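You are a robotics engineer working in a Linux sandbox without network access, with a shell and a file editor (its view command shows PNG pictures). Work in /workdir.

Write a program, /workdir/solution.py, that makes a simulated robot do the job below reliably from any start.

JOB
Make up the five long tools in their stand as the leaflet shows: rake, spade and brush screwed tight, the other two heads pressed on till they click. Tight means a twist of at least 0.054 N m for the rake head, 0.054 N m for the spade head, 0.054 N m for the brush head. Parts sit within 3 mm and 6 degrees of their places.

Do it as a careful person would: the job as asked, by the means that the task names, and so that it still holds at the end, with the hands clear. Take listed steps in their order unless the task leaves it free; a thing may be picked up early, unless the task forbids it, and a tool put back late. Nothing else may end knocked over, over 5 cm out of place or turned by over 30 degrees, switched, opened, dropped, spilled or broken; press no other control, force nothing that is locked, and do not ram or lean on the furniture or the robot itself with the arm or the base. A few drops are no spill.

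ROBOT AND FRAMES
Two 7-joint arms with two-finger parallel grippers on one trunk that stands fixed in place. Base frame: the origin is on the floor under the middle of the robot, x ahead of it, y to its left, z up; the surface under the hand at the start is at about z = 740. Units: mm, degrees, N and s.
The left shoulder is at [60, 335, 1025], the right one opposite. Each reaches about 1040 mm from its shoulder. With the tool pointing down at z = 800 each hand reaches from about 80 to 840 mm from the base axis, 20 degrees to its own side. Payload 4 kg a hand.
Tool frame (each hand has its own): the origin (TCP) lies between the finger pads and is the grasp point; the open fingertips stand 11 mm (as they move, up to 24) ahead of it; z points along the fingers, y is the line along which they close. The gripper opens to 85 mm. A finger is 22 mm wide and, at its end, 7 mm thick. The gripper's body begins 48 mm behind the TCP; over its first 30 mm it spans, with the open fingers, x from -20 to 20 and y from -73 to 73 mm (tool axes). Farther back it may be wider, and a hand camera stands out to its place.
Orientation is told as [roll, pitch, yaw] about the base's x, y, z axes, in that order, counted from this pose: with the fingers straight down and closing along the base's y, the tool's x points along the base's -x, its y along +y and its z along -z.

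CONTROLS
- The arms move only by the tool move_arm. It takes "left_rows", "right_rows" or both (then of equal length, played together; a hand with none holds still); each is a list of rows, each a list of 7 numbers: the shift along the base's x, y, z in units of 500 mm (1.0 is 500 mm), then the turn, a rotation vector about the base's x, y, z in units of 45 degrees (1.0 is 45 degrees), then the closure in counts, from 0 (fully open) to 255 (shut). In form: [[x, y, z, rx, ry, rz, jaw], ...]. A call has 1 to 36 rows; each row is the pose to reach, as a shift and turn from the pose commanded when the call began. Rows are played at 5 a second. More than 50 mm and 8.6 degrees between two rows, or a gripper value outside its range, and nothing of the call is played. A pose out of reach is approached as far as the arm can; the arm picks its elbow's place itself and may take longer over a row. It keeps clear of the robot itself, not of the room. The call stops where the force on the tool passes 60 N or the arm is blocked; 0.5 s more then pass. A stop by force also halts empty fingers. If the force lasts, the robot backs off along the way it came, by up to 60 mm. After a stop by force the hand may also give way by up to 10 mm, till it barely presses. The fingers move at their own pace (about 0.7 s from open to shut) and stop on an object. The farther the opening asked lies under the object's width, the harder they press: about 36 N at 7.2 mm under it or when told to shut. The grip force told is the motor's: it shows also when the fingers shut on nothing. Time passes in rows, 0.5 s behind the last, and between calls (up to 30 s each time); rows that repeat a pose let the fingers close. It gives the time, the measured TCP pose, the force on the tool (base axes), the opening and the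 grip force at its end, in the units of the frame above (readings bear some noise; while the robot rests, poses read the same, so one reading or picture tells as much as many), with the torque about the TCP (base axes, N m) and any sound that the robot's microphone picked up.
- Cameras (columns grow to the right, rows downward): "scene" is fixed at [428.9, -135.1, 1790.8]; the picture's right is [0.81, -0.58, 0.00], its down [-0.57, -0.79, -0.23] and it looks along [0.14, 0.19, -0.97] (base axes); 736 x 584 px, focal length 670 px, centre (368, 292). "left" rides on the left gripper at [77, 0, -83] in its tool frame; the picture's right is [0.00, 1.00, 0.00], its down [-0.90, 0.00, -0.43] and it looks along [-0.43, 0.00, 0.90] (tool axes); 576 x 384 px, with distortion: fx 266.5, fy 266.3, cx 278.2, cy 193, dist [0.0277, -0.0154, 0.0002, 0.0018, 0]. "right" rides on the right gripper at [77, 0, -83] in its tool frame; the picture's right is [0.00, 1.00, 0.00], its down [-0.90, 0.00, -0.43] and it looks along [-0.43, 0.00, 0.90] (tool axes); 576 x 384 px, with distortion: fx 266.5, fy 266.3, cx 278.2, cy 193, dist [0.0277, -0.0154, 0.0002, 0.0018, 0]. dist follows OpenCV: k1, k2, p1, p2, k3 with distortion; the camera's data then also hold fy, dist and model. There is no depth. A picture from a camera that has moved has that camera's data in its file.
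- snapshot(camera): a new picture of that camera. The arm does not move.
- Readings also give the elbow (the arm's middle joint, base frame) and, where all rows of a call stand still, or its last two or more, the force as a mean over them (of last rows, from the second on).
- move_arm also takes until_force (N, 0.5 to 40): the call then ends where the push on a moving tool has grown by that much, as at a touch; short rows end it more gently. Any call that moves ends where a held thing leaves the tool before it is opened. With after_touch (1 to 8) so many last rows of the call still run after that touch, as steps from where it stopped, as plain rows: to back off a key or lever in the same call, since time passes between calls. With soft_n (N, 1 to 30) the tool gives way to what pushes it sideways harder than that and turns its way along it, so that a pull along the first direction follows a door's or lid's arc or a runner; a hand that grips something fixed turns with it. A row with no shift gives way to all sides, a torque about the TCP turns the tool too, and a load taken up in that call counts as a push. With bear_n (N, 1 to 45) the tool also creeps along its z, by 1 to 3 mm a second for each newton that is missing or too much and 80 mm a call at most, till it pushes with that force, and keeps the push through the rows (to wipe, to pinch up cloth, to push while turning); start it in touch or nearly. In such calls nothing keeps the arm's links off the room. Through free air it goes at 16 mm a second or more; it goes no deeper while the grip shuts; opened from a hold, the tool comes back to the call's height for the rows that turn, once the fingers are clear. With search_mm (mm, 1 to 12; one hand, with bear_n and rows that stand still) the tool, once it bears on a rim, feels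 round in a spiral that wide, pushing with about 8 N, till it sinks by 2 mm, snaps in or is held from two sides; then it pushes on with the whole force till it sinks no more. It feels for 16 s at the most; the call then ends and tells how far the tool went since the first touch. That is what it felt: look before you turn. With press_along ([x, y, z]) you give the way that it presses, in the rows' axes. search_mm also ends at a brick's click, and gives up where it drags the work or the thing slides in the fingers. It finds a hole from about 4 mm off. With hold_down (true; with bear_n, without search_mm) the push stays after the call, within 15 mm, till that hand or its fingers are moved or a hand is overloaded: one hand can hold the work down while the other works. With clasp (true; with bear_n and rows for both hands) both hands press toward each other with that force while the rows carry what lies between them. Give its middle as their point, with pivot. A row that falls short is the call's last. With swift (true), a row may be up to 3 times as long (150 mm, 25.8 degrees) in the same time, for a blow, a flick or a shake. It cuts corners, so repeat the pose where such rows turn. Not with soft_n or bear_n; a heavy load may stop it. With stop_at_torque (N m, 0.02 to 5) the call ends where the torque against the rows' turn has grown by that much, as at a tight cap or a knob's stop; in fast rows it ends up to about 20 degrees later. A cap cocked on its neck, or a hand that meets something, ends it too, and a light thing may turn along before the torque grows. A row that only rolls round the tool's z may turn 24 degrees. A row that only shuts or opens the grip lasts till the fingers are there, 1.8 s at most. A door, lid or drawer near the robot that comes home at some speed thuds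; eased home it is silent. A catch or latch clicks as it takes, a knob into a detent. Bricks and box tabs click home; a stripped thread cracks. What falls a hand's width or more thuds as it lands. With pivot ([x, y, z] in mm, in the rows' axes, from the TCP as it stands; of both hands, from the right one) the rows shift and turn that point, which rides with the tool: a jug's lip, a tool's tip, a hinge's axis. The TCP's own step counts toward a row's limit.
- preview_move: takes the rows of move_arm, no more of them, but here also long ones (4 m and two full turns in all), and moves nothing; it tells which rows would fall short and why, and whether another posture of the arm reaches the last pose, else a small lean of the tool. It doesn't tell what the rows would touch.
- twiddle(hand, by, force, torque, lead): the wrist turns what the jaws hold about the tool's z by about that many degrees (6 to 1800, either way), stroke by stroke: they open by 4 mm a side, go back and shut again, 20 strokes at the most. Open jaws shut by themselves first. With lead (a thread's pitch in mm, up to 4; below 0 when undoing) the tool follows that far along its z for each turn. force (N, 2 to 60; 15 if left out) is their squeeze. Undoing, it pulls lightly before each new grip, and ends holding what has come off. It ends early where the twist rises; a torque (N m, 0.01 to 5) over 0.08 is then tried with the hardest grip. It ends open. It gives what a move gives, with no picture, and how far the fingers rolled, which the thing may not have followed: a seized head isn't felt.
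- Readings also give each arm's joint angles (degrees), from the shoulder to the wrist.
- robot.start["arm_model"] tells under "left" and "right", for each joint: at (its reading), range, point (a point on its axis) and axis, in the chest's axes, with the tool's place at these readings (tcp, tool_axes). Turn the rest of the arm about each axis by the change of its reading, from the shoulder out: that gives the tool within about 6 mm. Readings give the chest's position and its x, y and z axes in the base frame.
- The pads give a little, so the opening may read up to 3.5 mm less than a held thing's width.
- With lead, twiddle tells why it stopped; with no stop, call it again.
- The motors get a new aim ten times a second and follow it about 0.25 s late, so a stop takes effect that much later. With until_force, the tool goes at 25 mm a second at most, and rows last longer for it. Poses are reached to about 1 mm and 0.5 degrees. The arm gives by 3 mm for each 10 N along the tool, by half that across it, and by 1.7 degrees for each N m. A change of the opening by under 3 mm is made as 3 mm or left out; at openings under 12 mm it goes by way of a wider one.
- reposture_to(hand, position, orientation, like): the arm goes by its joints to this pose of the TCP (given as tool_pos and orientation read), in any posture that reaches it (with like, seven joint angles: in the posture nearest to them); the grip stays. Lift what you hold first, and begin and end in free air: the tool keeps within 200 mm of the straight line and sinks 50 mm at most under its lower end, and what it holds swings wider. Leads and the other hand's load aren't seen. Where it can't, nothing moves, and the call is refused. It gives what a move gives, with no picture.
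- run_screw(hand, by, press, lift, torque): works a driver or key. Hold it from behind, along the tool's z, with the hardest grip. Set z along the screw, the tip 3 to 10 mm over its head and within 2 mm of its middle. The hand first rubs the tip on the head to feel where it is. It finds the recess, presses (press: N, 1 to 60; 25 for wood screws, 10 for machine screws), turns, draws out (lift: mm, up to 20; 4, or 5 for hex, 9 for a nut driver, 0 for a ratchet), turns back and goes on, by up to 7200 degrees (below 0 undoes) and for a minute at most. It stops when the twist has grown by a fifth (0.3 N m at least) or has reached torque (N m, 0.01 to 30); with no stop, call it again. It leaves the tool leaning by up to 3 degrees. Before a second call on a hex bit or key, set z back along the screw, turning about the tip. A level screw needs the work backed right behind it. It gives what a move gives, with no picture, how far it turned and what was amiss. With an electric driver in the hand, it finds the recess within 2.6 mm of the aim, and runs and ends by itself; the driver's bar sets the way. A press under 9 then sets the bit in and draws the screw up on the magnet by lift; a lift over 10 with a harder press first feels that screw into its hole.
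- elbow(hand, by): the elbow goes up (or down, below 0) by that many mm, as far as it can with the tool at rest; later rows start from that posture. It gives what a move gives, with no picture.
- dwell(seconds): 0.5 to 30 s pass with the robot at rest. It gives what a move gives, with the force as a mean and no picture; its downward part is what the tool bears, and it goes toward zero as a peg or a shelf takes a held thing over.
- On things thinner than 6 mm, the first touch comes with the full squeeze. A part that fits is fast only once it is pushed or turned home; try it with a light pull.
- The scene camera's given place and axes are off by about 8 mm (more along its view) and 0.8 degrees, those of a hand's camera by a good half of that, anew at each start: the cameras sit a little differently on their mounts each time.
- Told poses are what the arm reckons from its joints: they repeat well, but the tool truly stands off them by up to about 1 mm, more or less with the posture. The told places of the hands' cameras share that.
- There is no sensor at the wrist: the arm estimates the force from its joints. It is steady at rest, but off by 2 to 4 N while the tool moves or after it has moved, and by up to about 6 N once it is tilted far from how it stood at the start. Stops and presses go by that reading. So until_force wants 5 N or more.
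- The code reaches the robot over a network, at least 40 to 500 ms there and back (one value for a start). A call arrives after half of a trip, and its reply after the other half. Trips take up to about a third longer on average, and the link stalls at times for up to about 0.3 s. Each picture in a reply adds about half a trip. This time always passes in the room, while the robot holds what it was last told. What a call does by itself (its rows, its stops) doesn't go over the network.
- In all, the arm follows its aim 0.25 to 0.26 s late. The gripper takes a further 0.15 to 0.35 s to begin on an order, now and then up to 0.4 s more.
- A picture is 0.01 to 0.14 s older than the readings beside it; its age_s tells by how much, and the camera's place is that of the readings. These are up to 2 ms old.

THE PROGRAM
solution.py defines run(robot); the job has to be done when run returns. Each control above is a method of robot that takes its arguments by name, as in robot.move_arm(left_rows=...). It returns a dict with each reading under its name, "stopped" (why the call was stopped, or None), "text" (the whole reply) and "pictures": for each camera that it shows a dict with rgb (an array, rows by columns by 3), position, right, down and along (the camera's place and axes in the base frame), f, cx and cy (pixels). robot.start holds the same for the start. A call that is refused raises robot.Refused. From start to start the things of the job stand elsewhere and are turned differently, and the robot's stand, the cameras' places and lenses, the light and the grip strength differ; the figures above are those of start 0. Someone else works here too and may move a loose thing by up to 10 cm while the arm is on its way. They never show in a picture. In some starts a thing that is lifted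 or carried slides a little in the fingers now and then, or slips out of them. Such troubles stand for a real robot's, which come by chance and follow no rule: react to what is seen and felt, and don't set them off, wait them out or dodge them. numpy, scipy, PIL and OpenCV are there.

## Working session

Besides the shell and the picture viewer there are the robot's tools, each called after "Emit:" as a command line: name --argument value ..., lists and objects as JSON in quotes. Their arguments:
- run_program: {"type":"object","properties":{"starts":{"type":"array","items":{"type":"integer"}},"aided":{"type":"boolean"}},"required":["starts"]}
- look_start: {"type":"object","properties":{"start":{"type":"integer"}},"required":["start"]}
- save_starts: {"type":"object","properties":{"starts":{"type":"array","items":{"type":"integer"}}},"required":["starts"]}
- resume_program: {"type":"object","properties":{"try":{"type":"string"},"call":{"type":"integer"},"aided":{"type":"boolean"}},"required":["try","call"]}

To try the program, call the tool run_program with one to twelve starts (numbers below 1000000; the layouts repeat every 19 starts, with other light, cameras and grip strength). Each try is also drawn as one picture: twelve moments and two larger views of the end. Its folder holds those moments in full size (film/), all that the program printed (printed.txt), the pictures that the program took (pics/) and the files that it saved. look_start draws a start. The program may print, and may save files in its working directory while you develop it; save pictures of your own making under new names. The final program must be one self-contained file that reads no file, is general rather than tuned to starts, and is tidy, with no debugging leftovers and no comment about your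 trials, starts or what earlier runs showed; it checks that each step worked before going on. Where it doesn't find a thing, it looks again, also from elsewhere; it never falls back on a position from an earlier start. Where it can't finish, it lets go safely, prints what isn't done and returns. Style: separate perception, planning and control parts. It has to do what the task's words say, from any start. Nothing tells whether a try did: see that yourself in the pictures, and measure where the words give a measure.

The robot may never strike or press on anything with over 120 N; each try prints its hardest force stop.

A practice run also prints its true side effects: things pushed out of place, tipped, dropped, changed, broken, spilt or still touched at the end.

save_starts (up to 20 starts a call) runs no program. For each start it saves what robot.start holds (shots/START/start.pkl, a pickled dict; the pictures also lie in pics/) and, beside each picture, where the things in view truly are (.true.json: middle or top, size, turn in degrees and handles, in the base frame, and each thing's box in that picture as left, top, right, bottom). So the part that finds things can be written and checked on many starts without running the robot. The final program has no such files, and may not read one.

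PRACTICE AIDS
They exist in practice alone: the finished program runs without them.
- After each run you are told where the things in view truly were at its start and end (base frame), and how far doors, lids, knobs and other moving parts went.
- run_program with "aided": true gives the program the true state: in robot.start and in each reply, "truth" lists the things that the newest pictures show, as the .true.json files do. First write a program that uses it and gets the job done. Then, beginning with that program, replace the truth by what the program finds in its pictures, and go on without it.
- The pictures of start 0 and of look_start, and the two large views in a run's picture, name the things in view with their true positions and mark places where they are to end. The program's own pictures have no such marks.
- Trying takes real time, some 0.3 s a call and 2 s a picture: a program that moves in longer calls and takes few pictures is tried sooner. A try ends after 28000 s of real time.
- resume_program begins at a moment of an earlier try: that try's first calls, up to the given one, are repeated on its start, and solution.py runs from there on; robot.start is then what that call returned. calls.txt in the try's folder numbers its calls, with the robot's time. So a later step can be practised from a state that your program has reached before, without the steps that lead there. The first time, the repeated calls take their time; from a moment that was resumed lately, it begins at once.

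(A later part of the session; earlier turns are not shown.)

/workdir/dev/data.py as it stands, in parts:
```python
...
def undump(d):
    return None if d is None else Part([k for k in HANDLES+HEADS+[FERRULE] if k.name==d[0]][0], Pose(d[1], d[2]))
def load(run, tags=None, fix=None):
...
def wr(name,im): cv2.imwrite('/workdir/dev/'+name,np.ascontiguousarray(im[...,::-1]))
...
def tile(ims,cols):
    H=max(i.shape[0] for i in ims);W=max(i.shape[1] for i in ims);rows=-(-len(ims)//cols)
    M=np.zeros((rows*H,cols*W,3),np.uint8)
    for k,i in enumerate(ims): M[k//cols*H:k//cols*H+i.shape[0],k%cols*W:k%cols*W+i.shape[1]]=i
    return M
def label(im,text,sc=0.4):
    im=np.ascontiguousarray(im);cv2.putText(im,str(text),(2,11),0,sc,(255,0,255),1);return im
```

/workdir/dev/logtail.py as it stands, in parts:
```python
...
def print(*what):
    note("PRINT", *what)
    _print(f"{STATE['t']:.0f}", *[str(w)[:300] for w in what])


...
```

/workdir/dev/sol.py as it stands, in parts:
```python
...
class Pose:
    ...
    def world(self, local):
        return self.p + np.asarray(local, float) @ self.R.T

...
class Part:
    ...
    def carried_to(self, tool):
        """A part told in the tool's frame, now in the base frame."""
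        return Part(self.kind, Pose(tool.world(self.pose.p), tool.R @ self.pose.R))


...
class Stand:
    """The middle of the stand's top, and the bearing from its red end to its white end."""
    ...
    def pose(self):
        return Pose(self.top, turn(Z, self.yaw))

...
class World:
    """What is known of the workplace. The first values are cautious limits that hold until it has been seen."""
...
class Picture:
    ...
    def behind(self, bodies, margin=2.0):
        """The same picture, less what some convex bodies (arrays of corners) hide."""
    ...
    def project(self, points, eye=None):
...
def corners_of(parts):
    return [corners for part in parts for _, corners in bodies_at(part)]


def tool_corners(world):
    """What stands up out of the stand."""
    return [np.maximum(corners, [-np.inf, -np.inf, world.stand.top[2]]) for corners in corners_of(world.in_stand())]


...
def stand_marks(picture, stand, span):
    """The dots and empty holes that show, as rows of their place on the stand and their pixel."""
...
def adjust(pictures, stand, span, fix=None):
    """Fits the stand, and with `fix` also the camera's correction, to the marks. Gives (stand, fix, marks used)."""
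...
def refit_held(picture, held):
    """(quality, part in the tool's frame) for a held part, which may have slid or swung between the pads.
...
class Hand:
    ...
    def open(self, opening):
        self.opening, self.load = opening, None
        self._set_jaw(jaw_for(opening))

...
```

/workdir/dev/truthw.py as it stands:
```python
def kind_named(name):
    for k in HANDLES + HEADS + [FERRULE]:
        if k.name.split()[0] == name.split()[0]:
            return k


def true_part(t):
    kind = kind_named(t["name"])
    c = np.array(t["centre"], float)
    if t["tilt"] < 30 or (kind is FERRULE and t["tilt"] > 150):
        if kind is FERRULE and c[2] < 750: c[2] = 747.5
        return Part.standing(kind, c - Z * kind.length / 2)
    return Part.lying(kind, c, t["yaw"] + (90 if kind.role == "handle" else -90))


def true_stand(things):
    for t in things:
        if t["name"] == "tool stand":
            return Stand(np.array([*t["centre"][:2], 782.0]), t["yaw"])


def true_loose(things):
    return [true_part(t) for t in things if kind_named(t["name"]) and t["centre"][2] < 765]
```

```bash
cd /workdir/runs; sed -e 's/\[ */[/g; s/  */ /g' 024_start2/trace.txt | cut -c1-170 | head -330
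```

```text
[0s c0 p0] survey 
[52s c29 p6] find_limits front 415.0 wall 527.0 border -340.0 leaflet [850. -46.] (np.float64(5.0), 220.0)
[72s c41 p9] calibrate 6 pics fix [-0.9 -0.9 0.8 0.4 -0.1 -0.1] err [-0.3 0.6] z 781.7 yaw -0.2
[107s c58 p12] calibrate 6 pics fix [-4.6 -0.2 3.8 -0.2 0.3 -0.1] err [0.6 -0.4] z 781.9 yaw -0.3
[107s c58 p12] find_limits front 417.0 wall 527.0 border -340.0 leaflet [849. -44.] (np.float64(5.5), 220.0)
[107s c58 p12] find_parts 15/15 red:0.67 yel:0.64 gre:0.64 blu:0.66 whi:0.69 fer:0.66 fer:0.71 fer:0.73 fer:0.70 fer:0.66 rak:0.64 spa:0.68 bru:0.67 tam:0.57 wip:0.67
[107s c58 p12] clear_the_way cpu 7
[107s c58 p12] make_up red handle 0 cpu 9
[107s c58 p12] pick red handle [522. -58. 748.] right [0.0, -12.0, 0.0, 6.0] 
[127s c66 p13] refit_loose q 0.68 moved [0.1 -0.1 0. ] err [0.1 1.5 0. ] tilt 90
[137s c75 p14] refit_held q 0.63 moved [0.1 -1.4 1.4] 0.5deg w 16.1 err [0.6 1.3 -0.9] tilt 90
[137s c75 p14] fit red handle 0 
[147s c81 p15] refit_held q 0.65 moved [-0.7 0.3 -1.1] 0.2deg w 16.1 err [-0.3 0.9 0.1] tilt 16
[147s c81 p15] refit_stand err [-0.8 0.6] z 781.9 yaw -0.3
[155s c88 p15] sink -> free of 20.0 at 8.0 N: tcp [728.1 135.5 838.1] f [-0.8 -0.7 -1.3] w 16.1 base z 767.3
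[156s c89 p15] sink -> free of 18.3 at 10.0 N: tcp [728.1 135.9 821.1] f [1.7 -2.9 1.6] w 16.1 base z 750.3
[164s c95 p16] refit_stand err [-0.9 0.9] z 781.9 yaw -0.3
[164s c95 p16] refit_seated q 0.55 h 0.3 true err [-0.8 1.1 -0.1] tilt 0
[164s c95 p16] make_up yellow handle 1 cpu 10
[164s c95 p16] pick yellow handle [538. 103. 748.] right [0.0, -12.0, 0.0, 6.0] 
[172s c100 p17] refit_loose q 0.70 moved [-0.5 0.7 0. ] err [-0.3 1.8 -0. ] tilt 90
[180s c107 p18] refit_held q 0.63 moved [0.5 -1.6 0.5] 0.4deg w 16.1 err [0.5 1. -0.1] tilt 90
[180s c107 p18] fit yellow handle 1 
[195s c114 p19] refit_held q 0.65 moved [0.2 0.2 -0.9] 0.2deg w 16.1 err [-0. 1.2 0.5] tilt 16
[195s c114 p19] refit_stand err [-0.4 0.6] z 781.9 yaw -0.2
[202s c120 p19] sink -> free of 20.0 at 8.0 N: tcp [715.7 82.3 838.3] f [0.1 -0.3 2.4] w 16.1 base z 768.9
[203s c121 p19] sink -> free of 19.9 at 10.0 N: tcp [715.7 82.3 820.1] f [1.1 -0.7 3.2] w 16.1 base z 750.7
[211s c127 p20] refit_stand err [-0.6 0.5] z 781.9 yaw -0.3
[211s c127 p20] refit_seated q 0.52 h -0.3 true err [-0.2 1.2 -0.1] tilt 0
[211s c127 p20] make_up green handle 2 cpu 11
[211s c127 p20] pick green handle [545. -99. 748.] right [0.0, -12.0, 0.0, 6.0] 
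[221s c133 p21] refit_loose q 0.62 moved [0.1 -0.1 0. ] err [0.2 1.2 0. ] tilt 90
[230s c141 p22] refit_held q 0.64 moved [0. -1.4 1.8] 0.6deg w 16.1 err [0.7 1.4 -0.6] tilt 90
[230s c141 p22] fit green handle 2 
[241s c147 p23] refit_held q 0.66 moved [-0.6 0.5 -1.3] 0.3deg w 16.1 err [-0.8 0.7 0.1] tilt 16
[241s c147 p23] refit_stand err [-0.9 0.6] z 781.9 yaw -0.2
[246s c151 p23] sink -> free of 20.0 at 8.0 N: tcp [702.5 28.7 839.2] f [0.5 -1.8 1.4] w 16.1 base z 768.3
[248s c152 p23] sink -> free of 19.3 at 10.0 N: tcp [702.5 29. 820.9] f [-0.3 -1.5 2.7] w 16.1 base z 750.0
[255s c158 p24] refit_stand err [-0.8 0.6] z 781.9 yaw 0.0
[255s c158 p24] refit_seated q 0.48 h 0.1 true err [0. 0.8 -0.1] tilt 0
[255s c158 p24] make_up blue handle 3 cpu 12
[255s c158 p24] pick blue handle [546. 46. 748.] right [0.0, -12.0, 0.0, 6.0] 
[269s c166 p25] refit_loose q 0.67 moved [0. -0.2 0. ] err [-0.4 0.9 -0. ] tilt 90
[278s c174 p26] refit_held q 0.60 moved [0.3 -1.1 1.9] 0.3deg w 16.1 err [0.2 0.9 -0.3] tilt 90
[278s c174 p26] fit blue handle 3 
[290s c180 p27] refit_held q 0.63 moved [-0.5 0. -1. ] 0.1deg w 16.1 err [-0.2 1.3 -0.4] tilt 16
[290s c180 p27] refit_stand err [-0.6 0.5] z 781.9 yaw -0.1
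[296s c184 p27] sink -> free of 20.0 at 8.0 N: tcp [689.4 -24.5 838.5] f [-2.3 -0.3 0.5] w 16.1 base z 768.1
[297s c185 p27] sink -> free of 19.1 at 10.0 N: tcp [689.6 -24.6 820.3] f [-2.6 -1.7 0.6] w 16.1 base z 749.9
[304s c191 p28] refit_stand err [-0.6 0.4] z 781.9 yaw -0.2
[304s c191 p28] refit_seated q 0.52 h -0.1 true err [-0.4 1.1 -0.1] tilt 0
[304s c191 p28] make_up white handle 4 cpu 13
[304s c191 p28] pick white handle [545. -13. 748.] right [0.0, -12.0, 0.0, 6.0] 
[317s c197 p29] refit_loose q 0.66 moved [-0. 1. 0.] err [-0.1 1.6 0. ] tilt 90
[325s c204 p30] refit_held q 0.62 moved [0.2 -1.6 1.2] 0.7deg w 16.1 err [0.8 1.9 -0.3] tilt 90
[325s c204 p30] fit white handle 4 
[336s c209 p31] refit_held q 0.66 moved [-0.1 0.3 -1. ] 0.1deg w 16.1 err [-0.3 0.9 0.5] tilt 16
[336s c209 p31] refit_stand err [-0.7 0.7] z 781.9 yaw -0.2
[341s c213 p31] sink -> free of 20.0 at 8.0 N: tcp [677.6 -77.9 838.3] f [-1.4 -1.6 0.3] w 16.1 base z 768.1
[343s c214 p31] sink -> free of 19.2 at 10.0 N: tcp [677.4 -77.9 820.5] f [-2.7 -0.8 4.5] w 16.1 base z 750.4
[350s c220 p32] refit_stand err [-0.7 0.2] z 781.9 yaw -0.3
[350s c220 p32] refit_seated q 0.50 h 0.1 true err [-0.1 0.3 -0.1] tilt 0
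[350s c220 p32] make_up ferrule 0 cpu 14
[350s c220 p32] pick ferrule [700. 295. 748.] right [15.0, 46.0, 0.0, 7.0] 
[359s c225 p33] refit_loose q 0.69 moved [-0.5 0.4 0. ] err [-0.2 1. 0.5] tilt 0
[369s c235 p34] refit_held q 0.74 moved [0.4 -1.2 0.3] 0.0deg w 16.1 err [-0. 1.6 0.4] tilt 0
[369s c235 p34] fit ferrule 0 
[372s c238 p35] refit_held q 0.76 moved [-0.3 0.1 -0.3] 0.0deg w 16.1 err [-0.7 1.3 1. ] tilt 0
[372s c238 p35] refit_stand err [-0.4 0.8] z 781.9 yaw -0.3
[379s c242 p35] sink -> free of 28.0 at 8.0 N: tcp [736.5 131.9 914.7] f [-2.2 0.2 -0.9] w 16.1 base z 888.2
[382s c243 p35] sink -> free of 59.3 at 10.0 N: tcp [736.7 131.8 857. ] f [-1.2 0. 2.3] w 16.1 base z 830.6
[390s c249 p36] refit_stand err [-0.7 1. ] z 781.9 yaw -0.2
[390s c249 p36] refit_seated q 0.45 h 0.3 true err [-0.7 1.2 0.4] tilt 0
[390s c249 p36] make_up ferrule 1 cpu 15
[390s c249 p36] pick ferrule [617. 282. 748.] right [30.0, 38.0, 0.0, 7.0] 
[397s c254 p37] refit_loose q 0.64 moved [-0.6 0.6 0. ] err [-0.7 0.7 0.5] tilt 0
[405s c261 p38] refit_held q 0.82 moved [0.1 -1.2 0.1] 0.0deg w 16.1 err [-0.7 1.1 0. ] tilt 0
[405s c261 p38] fit ferrule 1 
[409s c264 p39] refit_held q 0.81 moved [-0.6 0.1 -0.5] 0.0deg w 16.1 err [0.2 0.7 -0.5] tilt 0
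[409s c264 p39] refit_stand err [-0.2 1. ] z 781.9 yaw -0.2
[415s c268 p39] sink -> free of 28.0 at 8.0 N: tcp [728.3 80.1 915.7] f [-1.1 -0.4 0.4] w 16.1 base z 888.1
[418s c269 p39] sink -> free of 59.2 at 10.0 N: tcp [728.5 80.1 857.6] f [-2. 0. 2.1] w 16.1 base z 830.0
[427s c275 p40] refit_stand err [-0.7 1. ] z 781.9 yaw -0.3
[427s c275 p40] refit_seated q 0.50 h 0.6 true err [-0.3 1.6 0.4] tilt 0
[427s c275 p40] make_up ferrule 2 cpu 16
[427s c275 p40] pick ferrule [441. 24. 748.] right [0.0, 38.0, 0.0, 7.0] 
[433s c279 p41] refit_loose q 0.66 moved [-0.1 0.2 0. ] err [-0.3 1.2 0.5] tilt 0
[441s c286 p42] refit_held q 0.77 moved [0.1 -0.8 0.1] 0.0deg w 15.6 err [-0.6 1.2 0.3] tilt 0
[441s c286 p42] fit ferrule 2 
[445s c289 p43] refit_held q 0.80 moved [0.1 -0.4 0.1] 0.0deg w 15.6 err [-0.2 0.9 0.6] tilt 0
[445s c289 p43] refit_stand err [-0.2 0.9] z 781.9 yaw -0.2
[452s c293 p43] sink -> free of 28.0 at 8.0 N: tcp [715.2 26.2 914.8] f [0.7 -1. -1.3] w 15.6 base z 887.2
[455s c294 p43] sink -> free of 58.3 at 10.0 N: tcp [715.1 26.4 857.6] f [0. 0.7 0.7] w 15.6 base z 830.0
[463s c300 p44] refit_stand err [-0.8 0.8] z 781.9 yaw -0.0
[463s c300 p44] refit_seated q 0.49 h 0.3 true err [-1. 1. 0.4] tilt 0
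[463s c300 p44] make_up ferrule 3 cpu 17
[463s c300 p44] pick ferrule [532. 280. 748.] right [0.0, 38.0, 0.0, 7.0] 
[470s c304 p45] refit_loose q 0.66 moved [-0.4 0.4 0. ] err [-0.4 1.1 0.5] tilt 0
[480s c314 p46] refit_held q 0.77 moved [0.3 -1.9 0.3] 0.0deg w 16.1 err [0.3 2. 0.4] tilt 0
[480s c314 p46] fit ferrule 3 
[485s c318 p47] refit_held q 0.79 moved [0. 1.1 0. ] 0.0deg w 16.1 err [-0.2 0.8 0.5] tilt 0
[485s c318 p47] refit_stand err [-0. 0.6] z 781.9 yaw -0.1
[491s c322 p47] sink -> free of 28.0 at 8.0 N: tcp [702.5 -26.3 915.9] f [-2.8 -2.6 -0.1] w 16.1 base z 888.2
[494s c323 p47] sink -> free of 59.3 at 10.0 N: tcp [702.8 -26.5 857.7] f [0.3 -0.7 2.2] w 16.1 base z 830.1
[503s c329 p48] refit_stand err [-0.7 0.4] z 781.9 yaw -0.2
[503s c329 p48] refit_seated q 0.50 h 0.2 true err [-0.5 0.1 0.4] tilt 0
[503s c329 p48] make_up ferrule 4 cpu 18
[503s c329 p48] pick ferrule [454. 222. 748.] right [0.0, 38.0, 0.0, 7.0] 
[510s c334 p49] refit_loose q 0.67 moved [-0.9 0.4 0. ] err [-0.7 1.5 0.5] tilt 0
[518s c341 p50] refit_held q 0.76 moved [0.1 -1.4 0.1] 0.0deg w 15.6 err [-0.1 1.9 0.3] tilt 0
[518s c341 p50] fit ferrule 4 
[522s c345 p51] refit_held q 0.78 moved [0. 0.2 0. ] 0.0deg w 15.6 err [-0.2 1.2 0.2] tilt 0
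[522s c345 p51] refit_stand err [-0.4 0.8] z 781.9 yaw -0.1
[529s c349 p51] sink -> free of 28.0 at 8.0 N: tcp [690.2 -81.1 915.6] f [-1.3 0.4 -0.7] w 15.6 base z 888.0
[532s c350 p51] sink -> free of 59.1 at 10.0 N: tcp [690. -81. 857.8] f [-2.5 -1. 2.4] w 15.6 base z 830.2
[541s c356 p52] refit_stand err [-0.6 0. ] z 781.9 yaw -0.3
[541s c356 p52] refit_seated q 0.50 h 0.8 true err [-1.1 0.1 0.4] tilt 0
[541s c356 p52] make_up rake 0 cpu 20
[541s c356 p52] pick rake [608. -155. 745.] right [0.0, -12.0, 0.0, 6.0] 
[552s c362 p53] refit_loose q 0.77 moved [-0.8 -0. 0. ] err [-0.7 0.2 0.1] tilt 101
[560s c369 p54] refit_held q 0.63 moved [-0.1 -1. -0. ] 0.0deg w 13.9 err [-1. 0.2 -0.6] tilt 100
[560s c369 p54] fit rake 0 
[575s c376 p55] refit_held q 0.68 moved [-1.8 -0.2 -1. ] 0.0deg w 13.9 err [-0.7 1. -1.2] tilt 26
[575s c376 p55] refit_stand err [-0.7 0.8] z 781.9 yaw -0.1
[581s c380 p55] sink -> free of 17.0 at 8.0 N: tcp [727. 136.2 908.1] f [-1.8 -2.2 2.5] w 13.9 base z 901.8
[585s c383 p55] sink -> free of 17.0 at 8.0 N: tcp [725.4 137.2 908.1] f [-1.4 -0.4 4.4] w 13.9 base z 901.8
[588s c386 p55] sink -> free of 17.0 at 8.0 N: tcp [729.7 135.7 908.1] f [-2.9 -1.8 3.1] w 13.9 base z 901.8
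[592s c389 p55] sink -> free of 17.0 at 8.0 N: tcp [727.1 134.4 907.9] f [-2.5 -0.2 2.8] w 13.9 base z 901.6
[598s c393 p55] sink -> touch of 17.0 at 8.0 N: tcp [727.8 138.4 908.4] f [-2.5 -3.5 0.1] w 13.9 base z 902.1
[601s c395 p55] screw 
[624s c405 p56] refit_stand err [0.1 -0.9] z 781.9 yaw -0.3
[624s c405 p56] refit_seated q 0.51 h 2.6 true err [0.2 -0.6 -3.1] tilt 0
[640s c414 p56] twist rake 80.0 -0.001 22.3
[674s c422 p56] twist rake 400.0 -0.105 22.3
[706s c430 p56] twist rake 720.0 0.323 22.3
[717s c435 p56] twist rake 800.0 -0.009 22.3
[749s c443 p56] twist rake 1120.0 0.015 22.3
[781s c451 p56] twist rake 1440.0 0.028 22.3
[793s c456 p56] twist rake 1520.0 0.488 22.3
[805s c461 p56] twist rake 1600.0 0.061 22.3
[814s c467 p57] refit_stand err [-0.3 -1. ] z 781.9 yaw -0.3
[814s c467 p57] refit_seated q 0.56 h -0.3 true err [-0.2 -0.8 -0.1] tilt 0
[814s c467 p57] make_up spade 1 cpu 22
[814s c467 p57] pick spade [511. -313. 745.] right [0.0, -12.0, 0.0, 6.0] 
[829s c475 p58] refit_loose q 0.74 moved [0.3 0. 0. ] err [-0.2 1.9 -0.2] tilt 99
[838s c482 p59] refit_held q 0.52 moved [0.6 -0.4 0.3] 0.0deg w 13.9 err [-0.7 2. -0.6] tilt 99
[838s c482 p59] fit spade 1 
[845s c486 p60] refit_held q 0.65 moved [-0.9 -0.5 -0.5] 0.0deg w 13.9 err [-0.4 0.6 -2.5] tilt 25
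[845s c486 p60] refit_stand err [-0.9 0.9] z 781.9 yaw -0.3
[852s c491 p60] sink -> touch of 17.0 at 8.0 N: tcp [713.5 84.2 913.2] f [-0.5 -1.9 1.1] w 13.9 base z 907.7
[857s c495 p60] sink -> touch of 17.0 at 8.0 N: tcp [712. 84.4 913. ] f [-3.1 -0.4 -0.9] w 13.9 base z 907.5
[861s c499 p60] sink -> free of 17.0 at 8.0 N: tcp [716. 83.3 906.4] f [-3.2 -1.6 1.8] w 13.9 base z 900.8
[865s c503 p60] sink -> free of 17.0 at 8.0 N: tcp [713.4 81. 906.4] f [-0.4 0.4 2.8] w 13.9 base z 900.8
[871s c508 p60] sink -> free of 17.0 at 8.0 N: tcp [714.5 85.8 906.3] f [-1.3 -5.9 1.5] w 13.9 base z 900.8
[876s c513 p60] sink -> touch of 17.0 at 8.0 N: tcp [709.7 83.9 908.8] f [-0.9 1.2 0.8] w 13.7 base z 903.4
[879s c515 p60] screw 
[883s c519 p61] refit_stand err [-0.6 0.7] z 781.9 yaw -0.2
[883s c519 p61] refit_seated q 0.47 h 2.3 true err [-0.2 1.5 -3.1] tilt 0
[898s c528 p61] twist spade 50.0 -0.01 22.3
[940s c539 p61] twist spade 400.0 0.01 22.3
[982s c550 p61] twist spade 750.0 0.023 22.3
[1024s c561 p61] twist spade 1100.0 -0.014 22.3
[1066s c572 p61] twist spade 1450.0 -0.179 22.3
[1077s c577 p61] twist spade 1500.0 0.163 22.3
[1086s c582 p61] twist spade 1550.0 0.118 22.3
[1094s c588 p62] refit_stand err [-0.5 0.4] z 781.9 yaw -0.3
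[1094s c588 p62] refit_seated q 0.44 h -0.9 true err [-1. 1.1 -0.1] tilt 0
[1094s c588 p62] make_up brush 2 cpu 23
[1094s c588 p62] pick brush [706. -410. 747.] right [0.0, -12.0, 0.0, 6.0] 
[1116s c597 p63] refit_loose q 0.55 moved [-1.1 -0.6 0. ] err [-0.8 1.2 0.1] tilt 89
[1124s c605 p64] refit_held q 0.61 moved [0.3 0.4 0.2] 0.0deg w 13.7 err [-0.9 0.2 0.2] tilt 89
[1124s c605 p64] fit brush 2 
[1141s c612 p65] refit_held q 0.64 moved [-1.3 -1.6 -0.8] 0.0deg w 13.7 err [-0.4 1. 0.9] tilt 15
[1141s c612 p65] refit_stand err [-0.5 0.8] z 781.9 yaw -0.2
[1147s c616 p65] sink -> touch of 17.0 at 8.0 N: tcp [702.4 30.1 913.4] f [-2.9 -0.4 0.9] w 13.7 base z 903.5
[1150s c618 p65] screw 
[1154s c622 p66] refit_stand err [-0.9 1.2] z 781.9 yaw -0.1
[1154s c622 p66] refit_seated q 0.66 h 2.2 true err [-0.1 2.3 -3.1] tilt 0
[1168s c631 p66] twist brush 55.0 -0.004 22.3
[1206s c641 p66] twist brush 385.0 -0.02 22.3
[1248s c652 p66] twist brush 770.0 -0.017 22.3
[1284s c662 p66] twist brush 1100.0 0.068 22.3
[1325s c673 p66] twist brush 1485.0 0.223 22.3
[1334s c678 p66] twist brush 1540.0 0.293 22.3
[1342s c684 p67] refit_stand err [-0.9 1. ] z 781.9 yaw -0.0
[1342s c684 p67] refit_seated q 0.69 h -0.2 true err [-1.1 1.2 -0.1] tilt 0
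[1342s c684 p67] make_up tamper 3 cpu 25
[1342s c684 p67] pick tamper [761. -254. 751.] right [0.0, -12.0, 0.0, 6.0] 
[1351s c690 p68] refit_loose q 0.67 moved [-0.2 -0.6 0. ] err [0. 1.1 -0.4] tilt 83
[1361s c700 p69] refit_held q 0.58 moved [0. 0.2 0. ] 0.0deg w 13.9 err [-0.2 1.4 -2.1] tilt 83
[1361s c700 p69] fit tamper 3 
[1370s c705 p70] refit_held q 0.56 moved [-0.4 -1. -0.2] 0.0deg w 13.9 err [1.5 0.5 -1.4] tilt 9
[1370s c705 p70] refit_stand err [-0.8 0.5] z 781.9 yaw -0.2
[1378s c711 p70] sink -> touch of 17.0 at 8.0 N: tcp [690.3 -23.8 915.2] f [-1.7 0.2 0.6] w 13.9 base z 908.3
[1382s c715 p70] sink -> touch of 17.0 at 8.0 N: tcp [687.7 -24.2 914.9] f [-4.1 -0.6 0.8] w 13.9 base z 907.9
[1385s c718 p70] sink -> touch of 17.0 at 8.0 N: tcp [692.3 -24.4 912.1] f [-0.2 -0.5 0.1] w 13.9 base z 905.0
[1388s c719 p70] sink -> free of 11.2 at 27.0 N: tcp [693.4 -23.9 909.8] f [-2.2 0.2 10.1] w 13.9 base z 902.9
[1396s c726 p71] refit_stand err [-0.2 0.7] z 781.9 yaw -0.2
[1396s c726 p71] refit_seated q 0.53 h 3.9 true err [-0.1 1.3 -5.1] tilt 1
[1396s c726 p71] press_on_top 
[1405s c730 p71] sink -> free of 24.0 at 35.0 N: tcp [691.2 -23.2 960.4] f [0.3 0.4 17.4] w 0.0
[1412s c736 p72] refit_stand err [-0.5 0.9] z 781.9 yaw -0.3
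[1412s c736 p72] refit_seated q 0.54 h 3.9 true err [-1.3 0.5 -4.1] tilt 1
[1412s c736 p72] PRINT Setback: the tamper is not home.
[1412s c736 p72] take_stock cpu 26
[1459s c764 p79] refit_stand err [0.6 -0.5] z 782.0 yaw -0.5
[1459s c764 p79] refit_seated q 0.58 h 4.4 true err [-0.4 -0.8 -4. ] tilt 1
[1459s c764 p79] find_parts 1/1 wip:0.67
[1459s c764 p79] make_up tamper 3 cpu 28
[1462s c767 p80] refit_stand err [0.5 -0.7] z 782.0 yaw -0.4
[1462s c767 p80] refit_seated q 0.55 h 4.4 true err [-0.4 -1.1 -4. ] tilt 1
[1462s c767 p80] press_on_top 
[1471s c771 p80] sink -> free of 24.0 at 35.0 N: tcp [691.9 -25.8 959.7] f [0.6 -1.6 15.6] w 0.0
[1477s c777 p81] refit_stand err [0.3 -0.6] z 782.0 yaw -0.4
[1477s c777 p81] refit_seated q 0.55 h 3.9 true err [0.3 0. -4. ] tilt 0
[1477s c777 p81] PRINT Setback: the tamper is not home.
[1477s c777 p81] take_stock cpu 29
[1518s c804 p88] refit_stand err [-0.5 0.7] z 782.0 yaw -0.3
[1518s c804 p88] refit_seated q 0.54 h 3.6 true err [-0.4 1.3 -4. ] tilt 0
[1518s c804 p88] find_parts 1/1 wip:0.67
[1518s c804 p88] make_up tamper 3 cpu 31
[1521s c807 p89] refit_stand err [-0.6 0.6] z 782.0 yaw -0.3
[1521s c807 p89] refit_seated q 0.54 h 3.5 true err [-0.5 1.2 -4. ] tilt 0
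[1521s c807 p89] press_on_top 
[1530s c811 p89] heard snap
[1530s c811 p89] sink -> free of 24.0 at 35.0 N: tcp [689.7 -21.9 956.8] f [-1.7 -0.8 13.7] w 0.0
[1537s c817 p90] refit_stand err [-0.3 0.6] z 782.0 yaw -0.3
[1537s c817 p90] refit_seated q 0.54 h -0.7 true err [-0.1 1.3 -0. ] tilt 0
[1537s c817 p90] make_up wiper 4 cpu 32
[1537s c817 p90] pick wiper [647. -302. 748.] right [0.0, -12.0, 0.0, 6.0] 
[1548s c823 p91] refit_loose q 0.67 moved [-0.4 -0.9 0. ] err [-0.4 0.4 -0. ] tilt 90
[1556s c830 p92] refit_held q 0.67 moved [0.3 0.5 0.2] 0.0deg w 13.9 err [0.3 -0.1 -0.3] tilt 90
[1556s c830 p92] fit wiper 4 
[1569s c836 p93] refit_held q 0.65 moved [-1. -1.7 -0.5] 0.0deg w 13.9 err [0.3 1.2 -0.8] tilt 16
[1569s c836 p93] refit_stand err [-1. 0.5] z 782.0 yaw -0.2
[1576s c840 p93] sink -> touch of 17.0 at 8.0 N: tcp [677.1 -78. 913.8] f [-0.6 -0.7 0.3] w 13.9 base z 906.8
[1579s c841 p93] sink -> free of 12.8 at 27.0 N: tcp [678.6 -77.8 909.8] f [-1.1 -1.7 12.5] w 13.9 base z 903.2
[1587s c848 p94] refit_stand err [-0.8 0.3] z 782.0 yaw -0.3
[1587s c848 p94] refit_seated q 0.75 h 4.0 true err [-0.3 0.4 -4. ] tilt 0
[1587s c848 p94] press_on_top 
[1596s c852 p94] heard snap
[1596s c852 p94] sink -> free of 24.0 at 35.0 N: tcp [677.6 -75.7 960.5] f [-2.4 -2.2 13.6] w 0.0
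[1604s c858 p95] refit_stand err [-0.9 0.3] z 782.0 yaw -0.3
[1604s c858 p95] refit_seated q 0.74 h -0.5 true err [-1.5 0.5 -0. ] tilt 0
[1604s c858 p95] finish 
[1617s c864 p95] PRINT All five tools are made up.
[1617s c864 p95] PRINT end, cpu 33, 95 pictures
```

```bash
cd /workdir/runs; f(){ sed -e 's/\[ */[/g; s/  */ /g' $1/trace.txt | cut -c1-150; }; f 024_start0 | grep -n "" | sed -n '1,12p'; f 024_start0 | awk '/make_up rake/{p=1} p' | head -48; echo ======; f 024_start3 | sed -n '2,8p'; f 024_start3 | awk '/make_up white/{p=1} p' | head -24
```

```text
1:[0s c0 p0] survey 
2:[56s c29 p6] find_limits front 419.0 wall 533.0 border -336.0 leaflet [875. 52.] (np.float64(-4.0), 220.0)
3:[82s c42 p9] calibrate 6 pics fix [1.3 1.7 0.8 -0.2 0.2 0. ] err [-0. 1.3] z 780.4 yaw 0.2
4:[119s c58 p12] calibrate 6 pics fix [-1.8 -1.3 9.3 -0.3 0.2 -0.2] err [0.5 -0.5] z 781.9 yaw 0.1
5:[119s c58 p12] find_limits front 419.0 wall 527.0 border -338.0 leaflet [868. 56.] (np.float64(-4.0), 220.0)
6:[119s c58 p12] find_parts 15/15 red:0.65 yel:0.59 gre:0.63 blu:0.61 whi:0.64 fer:0.76 fer:0.72 fer:0.70 fer:0.66 fer:0.74 rak:0.55 spa:0.65 bru:0.71 t
7:[119s c58 p12] clear_the_way cpu 7
8:[119s c58 p12] pick rake [797. -1. 745.] right [0.0, 25.0, 15.0, 6.0] 
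9:[140s c65 p13] refit_loose q 0.69 moved [-0.5 1.1 0. ] err [-0.7 1.5 0.1] tilt 101
10:[149s c72 p14] refit_held q 0.63 moved [-0.1 -0.8 -0.1] 0.0deg w 14.0 err [-1.4 0.4 -0.8] tilt 99
11:[149s c72 p14] put_down 
12:[165s c78 p14] make_up red handle 0 cpu 9
[670s c381 p54] make_up rake 0 cpu 19
[670s c381 p54] pick rake [479. -228. 745.] right [0.0, -12.0, 0.0, 6.0] 
[685s c388 p55] refit_loose q 0.75 moved [-0.4 2. 0. ] err [-0.4 2. 0.1] tilt 101
[694s c395 p56] refit_held q 0.61 moved [0.1 -1.6 0. ] 0.0deg w 14.0 err [-0.8 2.5 -0.2] tilt 99
[694s c395 p56] fit rake 0 
[706s c400 p57] refit_held q 0.63 moved [-1. -0.1 -0.5] 0.0deg w 14.0 err [-0.9 1.6 -1.4] tilt 25
[706s c400 p57] refit_stand err [-1.4 2.9] z 781.9 yaw 0.4
[713s c404 p57] sink -> free of 17.0 at 8.0 N: tcp [694.7 78.4 906.2] f [-0.5 1.5 3.8] w 14.0 base z 900.9
[717s c407 p57] sink -> free of 17.0 at 8.0 N: tcp [692.4 78.9 906.2] f [1.3 0.8 4.2] w 14.0 base z 900.9
[721s c410 p57] sink -> free of 17.0 at 8.0 N: tcp [697. 78.5 906.1] f [-1.3 2. 4.6] w 14.0 base z 900.7
[726s c414 p57] sink -> free of 17.0 at 8.0 N: tcp [694.9 76.4 906.5] f [0. 1.2 4.3] w 14.0 base z 901.1
[731s c418 p57] sink -> free of 17.0 at 8.0 N: tcp [695.4 81.9 906.4] f [0.5 -0.7 3.6] w 14.0 base z 901.1
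[738s c424 p57] sink -> free of 17.0 at 8.0 N: tcp [689.9 79.9 910. ] f [1.2 1. 5.7] w 14.0 base z 904.6
[741s c426 p57] PRINT Setback: the right hand did not get where it should.
[741s c426 p57] take_stock cpu 19
[741s c426 p57] put_down 
[760s c433 p57] heard thud, thud, thud
[807s c460 p64] refit_stand err [0.1 -0.4] z 782.0 yaw 0.1
[807s c460 p64] refit_seated q 0.28 h 3.3 true err [366.4 315.2 915. ] tilt 91
[813s c464 p65] refit_stand err [-0.1 -0.1] z 782.0 yaw 0.0
[813s c464 p65] refit_seated q 0.20 h 2.8 true err [366.3 315.4 915. ] tilt 91
[813s c464 p65] find_parts 4/5 spa:0.65 bru:0.71 tam:0.61 wip:0.64
[857s c488 p71] find_parts 4/5 spa:0.64 bru:0.73 tam:0.57 wip:0.64
[902s c513 p77] find_parts 4/5 spa:0.68 bru:0.73 tam:0.57 wip:0.64
[902s c513 p77] make_up rake 0 cpu 31
[902s c513 p77] make_up spade 1 cpu 31
[902s c513 p77] pick spade [652. -226. 745.] right [0.0, -12.0, 0.0, 6.0] 
[918s c520 p78] refit_loose q 0.69 moved [-0.6 -0.2 0. ] err [-0.6 2. -0.2] tilt 99
[928s c527 p79] refit_held q 0.48 moved [0.3 -1.5 0.1] 0.0deg w 14.0 err [-0.6 2. 0.1] tilt 98
[935s c530 p79] PRINT Setback: the fingers did not get the spade as they should.
[935s c530 p79] take_stock cpu 31
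[977s c555 p85] find_parts 4/5 spa:0.65 bru:0.71 tam:0.61 wip:0.65
[1016s c577 p91] find_parts 4/5 spa:0.66 bru:0.72 tam:0.57 wip:0.64
[1061s c602 p97] find_parts 4/5 spa:0.68 bru:0.72 tam:0.57 wip:0.64
[1061s c602 p97] make_up rake 0 cpu 41
[1061s c602 p97] make_up spade 1 cpu 41
[1061s c602 p97] pick spade [653. -224. 745.] right [0.0, -12.0, 0.0, 6.0] 
[1077s c609 p98] refit_loose q 0.66 moved [-0.6 0.1 0. ] err [-1.1 2. -0.2] tilt 99
[1086s c614 p98] STOPPED move_arm stopped in row 4 (right hand): the held thing left the tool; the commanded pose is now the measured one
[1086s c614 p98] PRINT Setback: the right hand did not get where it should.
[1086s c614 p98] take_stock cpu 41
[1128s c639 p104] find_parts 4/5 spa:0.58 bru:0.71 tam:0.61 wip:0.64
[1166s c661 p110] find_parts 4/5 spa:0.59 bru:0.72 tam:0.57 wip:0.64
[1212s c686 p116] find_parts 4/5 spa:0.59 bru:0.73 tam:0.57 wip:0.64
[1212s c686 p116] make_up rake 0 cpu 51
[1212s c686 p116] make_up spade 1 cpu 51
[1212s c686 p116] pick spade [626. -219. 745.] right [0.0, -12.0, 0.0, 6.0] 
[1227s c693 p117] refit_loose q 0.73 moved [-0.7 0.5 0. ] err [0. 2.6 -0.2] tilt 99
======
[54s c30 p6] find_limits front 363.0 wall 627.0 border -270.0 leaflet [800. 58.] (np.float64(-14.5), 220.0)
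[72s c41 p9] calibrate 6 pics fix [-1.1 3.7 3.8 0.7 0.2 0.3] err [-0.1 -0. ] z 780.2 yaw -0.2
[109s c58 p12] calibrate 6 pics fix [1.5 -1.3 -2. 0.4 0.1 0. ] err [-0.8 -0. ] z 782.1 yaw -0.3
[109s c58 p12] find_limits front 367.0 wall 627.0 border -270.0 leaflet [803. 56.] (np.float64(-15.0), 220.0)
[109s c58 p12] find_parts 15/15 red:0.51 yel:0.46 gre:0.48 blu:0.57 whi:0.53 fer:0.59 fer:0.66 fer:0.68 fer:0.60 fer:0.57 rak:0.52 spa:0.57 bru:0.70 t
[119s c62 p13] find_parts 15/15 red:0.48 yel:0.43 gre:0.30 blu:0.57 whi:0.53 fer:0.70 fer:0.68 fer:0.66 fer:0.59 fer:0.59 rak:0.52 spa:0.57 bru:0.70 t
[127s c65 p14] find_parts 15/15 red:0.53 yel:0.50 gre:0.56 blu:0.57 whi:0.56 fer:0.70 fer:0.59 fer:0.70 fer:0.68 fer:0.66 rak:0.50 spa:0.57 bru:0.70 t
[362s c221 p31] make_up white handle 4 cpu 23
[362s c221 p31] pick white handle [466. 101. 748.] right [0.0, -12.0, 0.0, 6.0] 
[374s c227 p32] refit_loose q 0.62 moved [0.2 0.2 0. ] err [0.5 0.1 0. ] tilt 90
[384s c236 p33] refit_held q 0.65 moved [0.9 -0.1 1.7] 0.8deg w 16.1 err [-0. 1.1 -1.1] tilt 90
[384s c236 p33] fit white handle 4 
[395s c241 p34] refit_held q 0.54 moved [-1.7 0.1 1.8] 0.6deg w 16.1 err [0.2 0.5 -1.4] tilt 15
[395s c241 p34] refit_stand none
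[395s c241 p34] PRINT Setback: the stand is not where it was.
[395s c241 p34] take_stock cpu 24
[395s c241 p34] put_down 
[398s c242 p34] heard thud
[398s c242 p34] STOPPED reposture_to stopped (right hand): the held thing left the tool; the commanded pose is now the measured one
[398s c242 p34] PRINT Setback: the right arm was stopped on its way.
[398s c242 p34] take_stock cpu 24
[450s c273 p41] refit_stand err [-1.8 -0.5] z 782.0 yaw -0.8
[450s c273 p41] refit_seated q 0.09 h 0.8 true err [69.5 -2.8 54. ] tilt 69
[455s c276 p42] refit_stand err [-0.6 -0.4] z 782.0 yaw -0.3
[455s c276 p42] refit_seated q 0.07 h 1.3 true err [71.6 -2.8 54. ] tilt 69
[455s c276 p42] find_parts 10/11 fer:0.60 fer:0.57 fer:0.68 fer:0.61 fer:0.67 rak:0.53 spa:0.59 bru:0.69 tam:0.51 wip:0.52
[495s c300 p48] find_parts 10/11 fer:0.68 fer:0.60 fer:0.53 fer:0.67 fer:0.46 rak:0.52 spa:0.62 bru:0.72 tam:0.54 wip:0.49
[503s c304 p49] find_parts 10/11 fer:0.63 fer:0.44 fer:0.69 fer:0.55 fer:0.60 rak:0.52 spa:0.62 bru:0.72 tam:0.54 wip:0.49
[513s c308 p50] find_parts 10/11 fer:0.63 fer:0.44 fer:0.69 fer:0.55 fer:0.60 rak:0.56 spa:0.59 bru:0.70 tam:0.54 wip:0.56
[556s c333 p56] find_parts 10/11 fer:0.59 fer:0.58 fer:0.55 fer:0.45 fer:0.44 rak:0.56 spa:0.59 bru:0.70 tam:0.51 wip:0.56
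[566s c337 p57] find_parts 10/11 fer:0.64 fer:0.61 fer:0.60 fer:0.57 fer:0.43 rak:0.56 spa:0.59 bru:0.70 tam:0.51 wip:0.56
```

View /workdir/runs/024_start0/film.png

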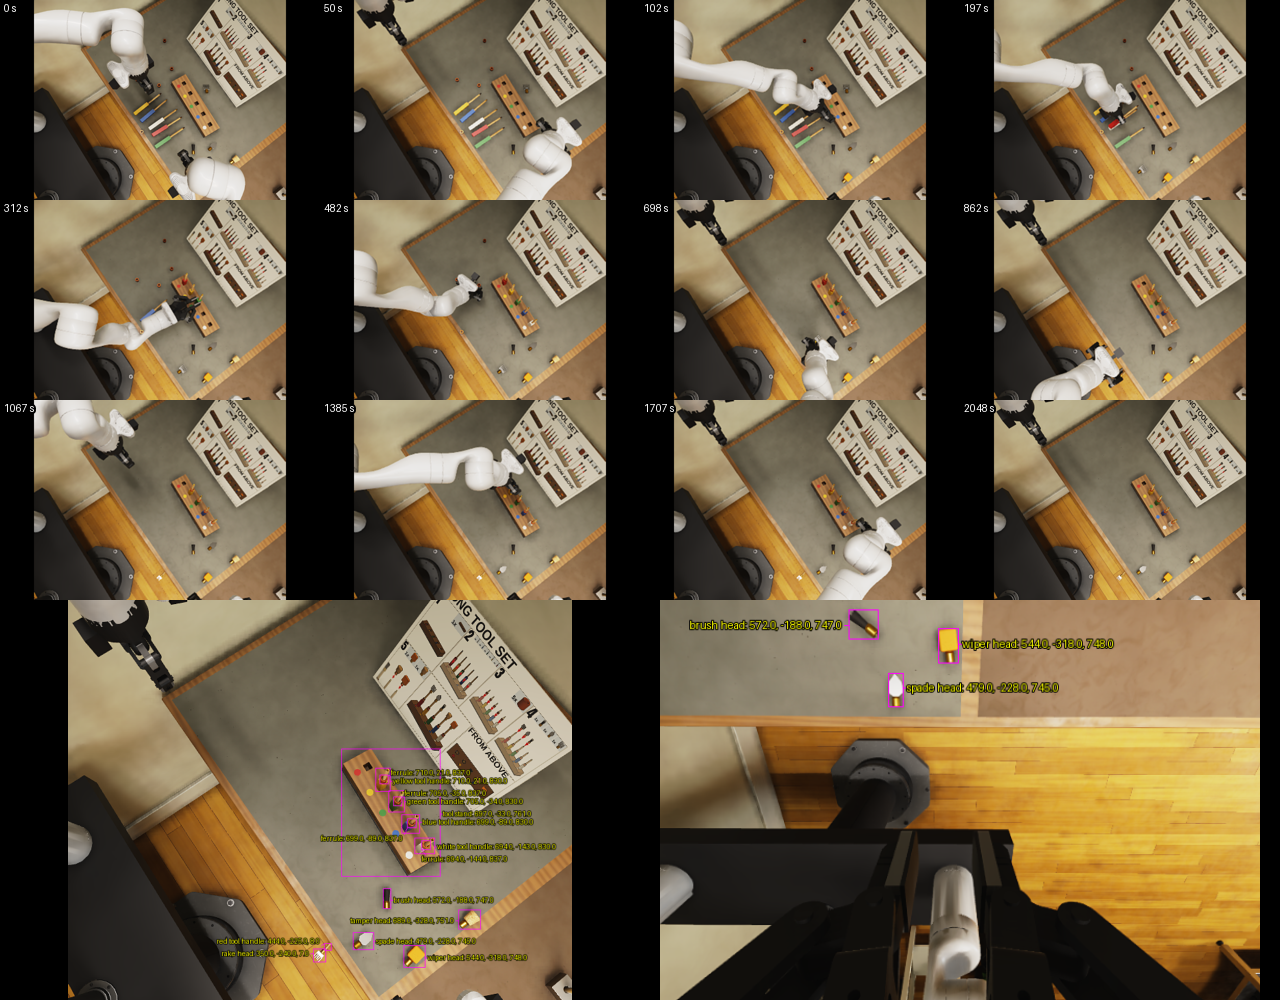

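```bash
cd /workdir/dev; cat > v1.py <<'E'
from data import *
run=sys.argv[1]; idx=list(map(int,sys.argv[2:]))
P=load('/workdir/runs/'+run)
wr('a.png',tile([label(P[i].rgb.copy(),f"{i} {P[i].e['tag']} {P[i].side}",0.5) for i in idx],2))
E
python v1.py 024_start3 29 33 37 40; python - <<'E'
import pickle,numpy as np
C,S,_=pickle.load(open('/workdir/runs/024_start3/calls.pkl','rb'))
for i in range(233,243):
    c=C[i]; r=c['reply']; print(i+1,c['name'],r['time_s'],r['right_tool_pos'],r['right_orientation'],r['right_gripper_width'],r['right_wrist_force'],c['args'].get('position') and np.round(c['args']['position']))
print(C[241]['reply']['text'][:600])
C,S,_=pickle.load(open('/workdir/runs/024_start0/calls.pkl','rb'))
for i in list(range(418,427))+list(range(609,615)):
    c=C[i]; r=c['reply']; print(i+1,c['name'],r['time_s'],r['right_tool_pos'],r['right_gripper_width'],r['right_wrist_force'],r['stopped'])
E
```

```text
234 move_arm 382.8 [456.6, 101.7, 813.3] [0.1, -12.0, 177.4] 16.1 [0.4, 0.3, 0.3] None
235 dwell 383.9 [456.4, 101.5, 812.5] [0.2, -12.0, 177.4] 16.1 [0.1, 0.4, 0.0] NoneTraceback (most recent call last):
  File "<stdin>", line 4, in <module>
KeyError: 'time_s'
```

View /workdir/dev/a.png

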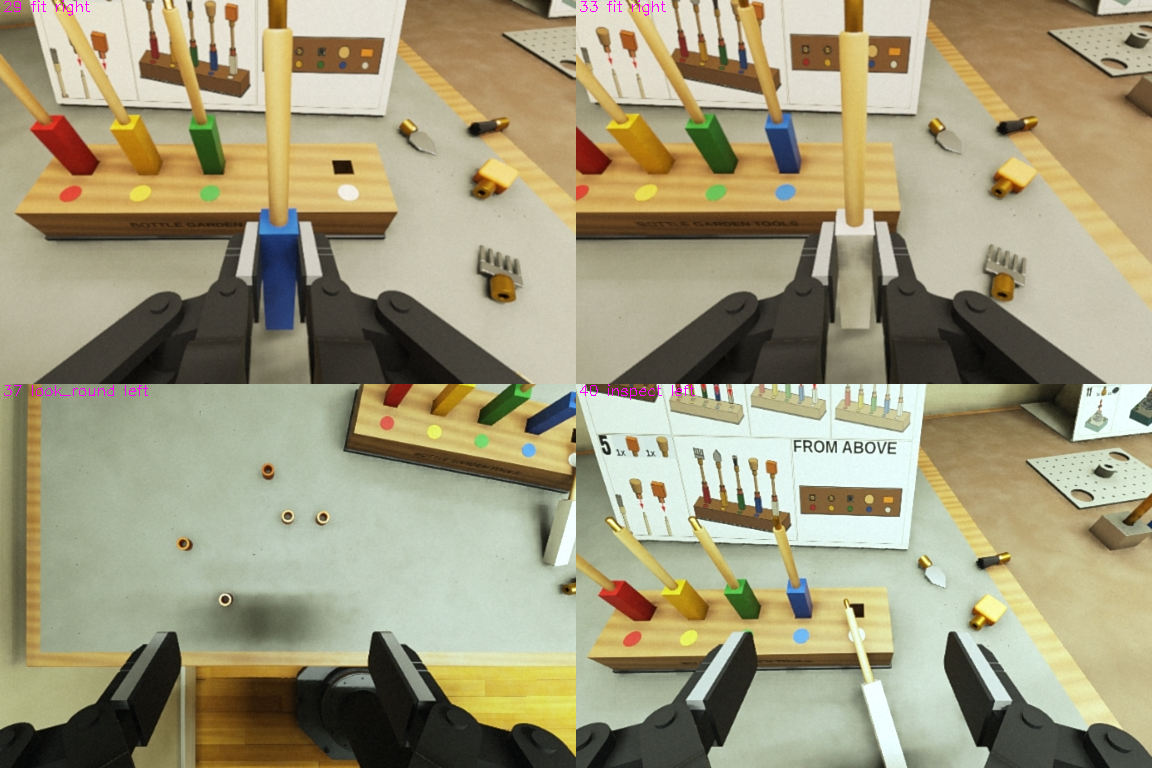

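```bash
cd /workdir/dev; cat >> data.py <<'E'
def world_of(p):
    e=p.e
    return World(*e['limits'],stand=None if e['stand'] is None else Stand(*e['stand']),loose=[undump(d) for d in e['loose']],fitted=set(e['fitted']))
def calls(run,a,b,side):
    C=pickle.load(open(f'/workdir/runs/{run}/calls.pkl','rb'))[0]
    for i in range(a-1,b):
        c=C[i]; r=c.get('reply',{})
        if c['name']=='snapshot' or not r: print(i+1,c['name']); continue
        print(i+1,c['name'][:4],r['time_s'],*[r[f'{side}_{k}'] for k in ('tool_pos','gripper_width','wrist_force')],(r['stopped'] or '')[:50],r.get('heard') or '')
E
python - <<'E'
from data import *
calls('024_start3',236,242,'right'); calls('024_start0',419,426,'right'); calls('024_start0',610,614,'right')
P=load('/workdir/runs/024_start3')
for i in (17,21,25,29,33):
    p=P[i]; w=world_of(p); held=undump(p.e['load']); q,held=refit_held(p,held)
    pic=p.behind(corners_of([held.carried_to(p.tool)])).behind(tool_corners(w),1.0)
    m=stand_marks(pic,w.stand,7.0); print(i,m[:,:2].tolist(),(pic.project(w.stand.pose.world(m[:,:3]))-m[:,3:]).round(1).tolist(), adjust([pic],w.stand,7.0)[2])
wr('a.png',(p.rgb*(0.4+0.6*pic.clear[...,None])).astype(np.uint8))
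E
```

```text
236 snapshot
237 repo 387.5 [480.9, 58.6, 824.8] 16.1 [0.2, 0.9, 0.8]  
238 repo 390.8 [504.2, 16.3, 836.6] 16.1 [2.0, 1.4, -0.1]  
239 repo 394.4 [527.8, -25.1, 848.8] 16.1 [2.9, 1.3, 1.3]  
240 dwel 395.4 [527.9, -25.2, 848.3] 16.1 [3.0, 1.1, 1.2]  
241 snapshot
242 repo 397.7 [528.0, -26.1, 907.6] 0.0 [1.6, -1.0, -0.5] stopped (right hand): the held thing left the tool thud
419 move 731.8 [694.5, 81.4, 920.5] 14.0 [0.6, -0.5, -1.5]  
420 move 732.8 [689.9, 79.7, 922.0] 14.0 [1.8, 1.3, -0.6]  
421 move 733.7 [690.1, 79.4, 920.5] 14.0 [0.8, 1.1, -0.2]  
422 move 734.8 [689.7, 78.8, 922.0] 14.0 [0.6, 1.8, -1.3]  
423 move 736.5 [689.8, 79.3, 922.0] 14.0 [0.2, 1.0, -0.7]  
424 move 738.4 [689.9, 79.9, 910.0] 14.0 [1.2, 1.0, 5.7]  
425 move 739.5 [689.0, 79.3, 910.3] 14.0 [2.6, 1.0, -4.9]  
426 move 741.4 [690.4, 80.0, 925.1] 14.0 [-0.4, 1.7, 0.4]  
610 move 1078.0 [653.2, -223.9, 855.6] 26.0 [-0.5, 2.3, 2.5]  
611 move 1079.6 [641.0, -224.1, 797.6] 26.0 [-1.0, 1.9, 0.5]  
612 move 1082.5 [635.1, -225.1, 767.9] 26.0 [-0.7, 1.2, -0.8]  
613 move 1084.0 [634.9, -225.2, 769.0] 13.6 [-1.3, 1.1, -0.8]  
614 move 1085.8 [634.6, -224.1, 813.7] 0.0 [0.4, 2.9, 1.6] stopped in row 4 (right hand): the held thing left 
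17 [[0.0, -20.0], [55.0, -20.0], [110.0, -20.0], [-55.0, 8.0], [0.0, 8.0], [55.0, 8.0], [110.0, 8.0]] [[1.2, -1.4], [1.5, -1.2], [1.6, -1.0], [0.2, -1.7], [1.0, -0.9], [0.9, -1.4], [1.6, -0.8]] 6
21 [[-110.0, -20.0], [0.0, -20.0], [55.0, -20.0], [110.0, -20.0], [0.0, 8.0], [55.0, 8.0], [110.0, 8.0]] [[-2.0, -0.2], [0.0, -0.3], [0.6, -0.3], [0.9, -0.3], [-0.4, -0.8], [0.0, -0.9], [0.7, -0.3]] 6
25 [[-110.0, -20.0], [55.0, -20.0], [110.0, -20.0], [55.0, 8.0], [110.0, 8.0]] [[-2.3, -0.5], [0.4, -0.3], [0.9, -0.4], [0.2, -0.7], [0.4, -1.2]] 4
29 [[-110.0, -20.0], [0.0, -20.0], [110.0, -20.0], [110.0, 8.0]] [[-2.9, -0.8], [-0.9, -0.8], [0.6, -0.4], [0.4, -1.1]] 2
33 [[-55.0, -20.0], [0.0, -20.0], [55.0, -20.0]] [[-3.4, -1.1], [-2.0, -0.6], [-0.8, -0.6]] 1
```

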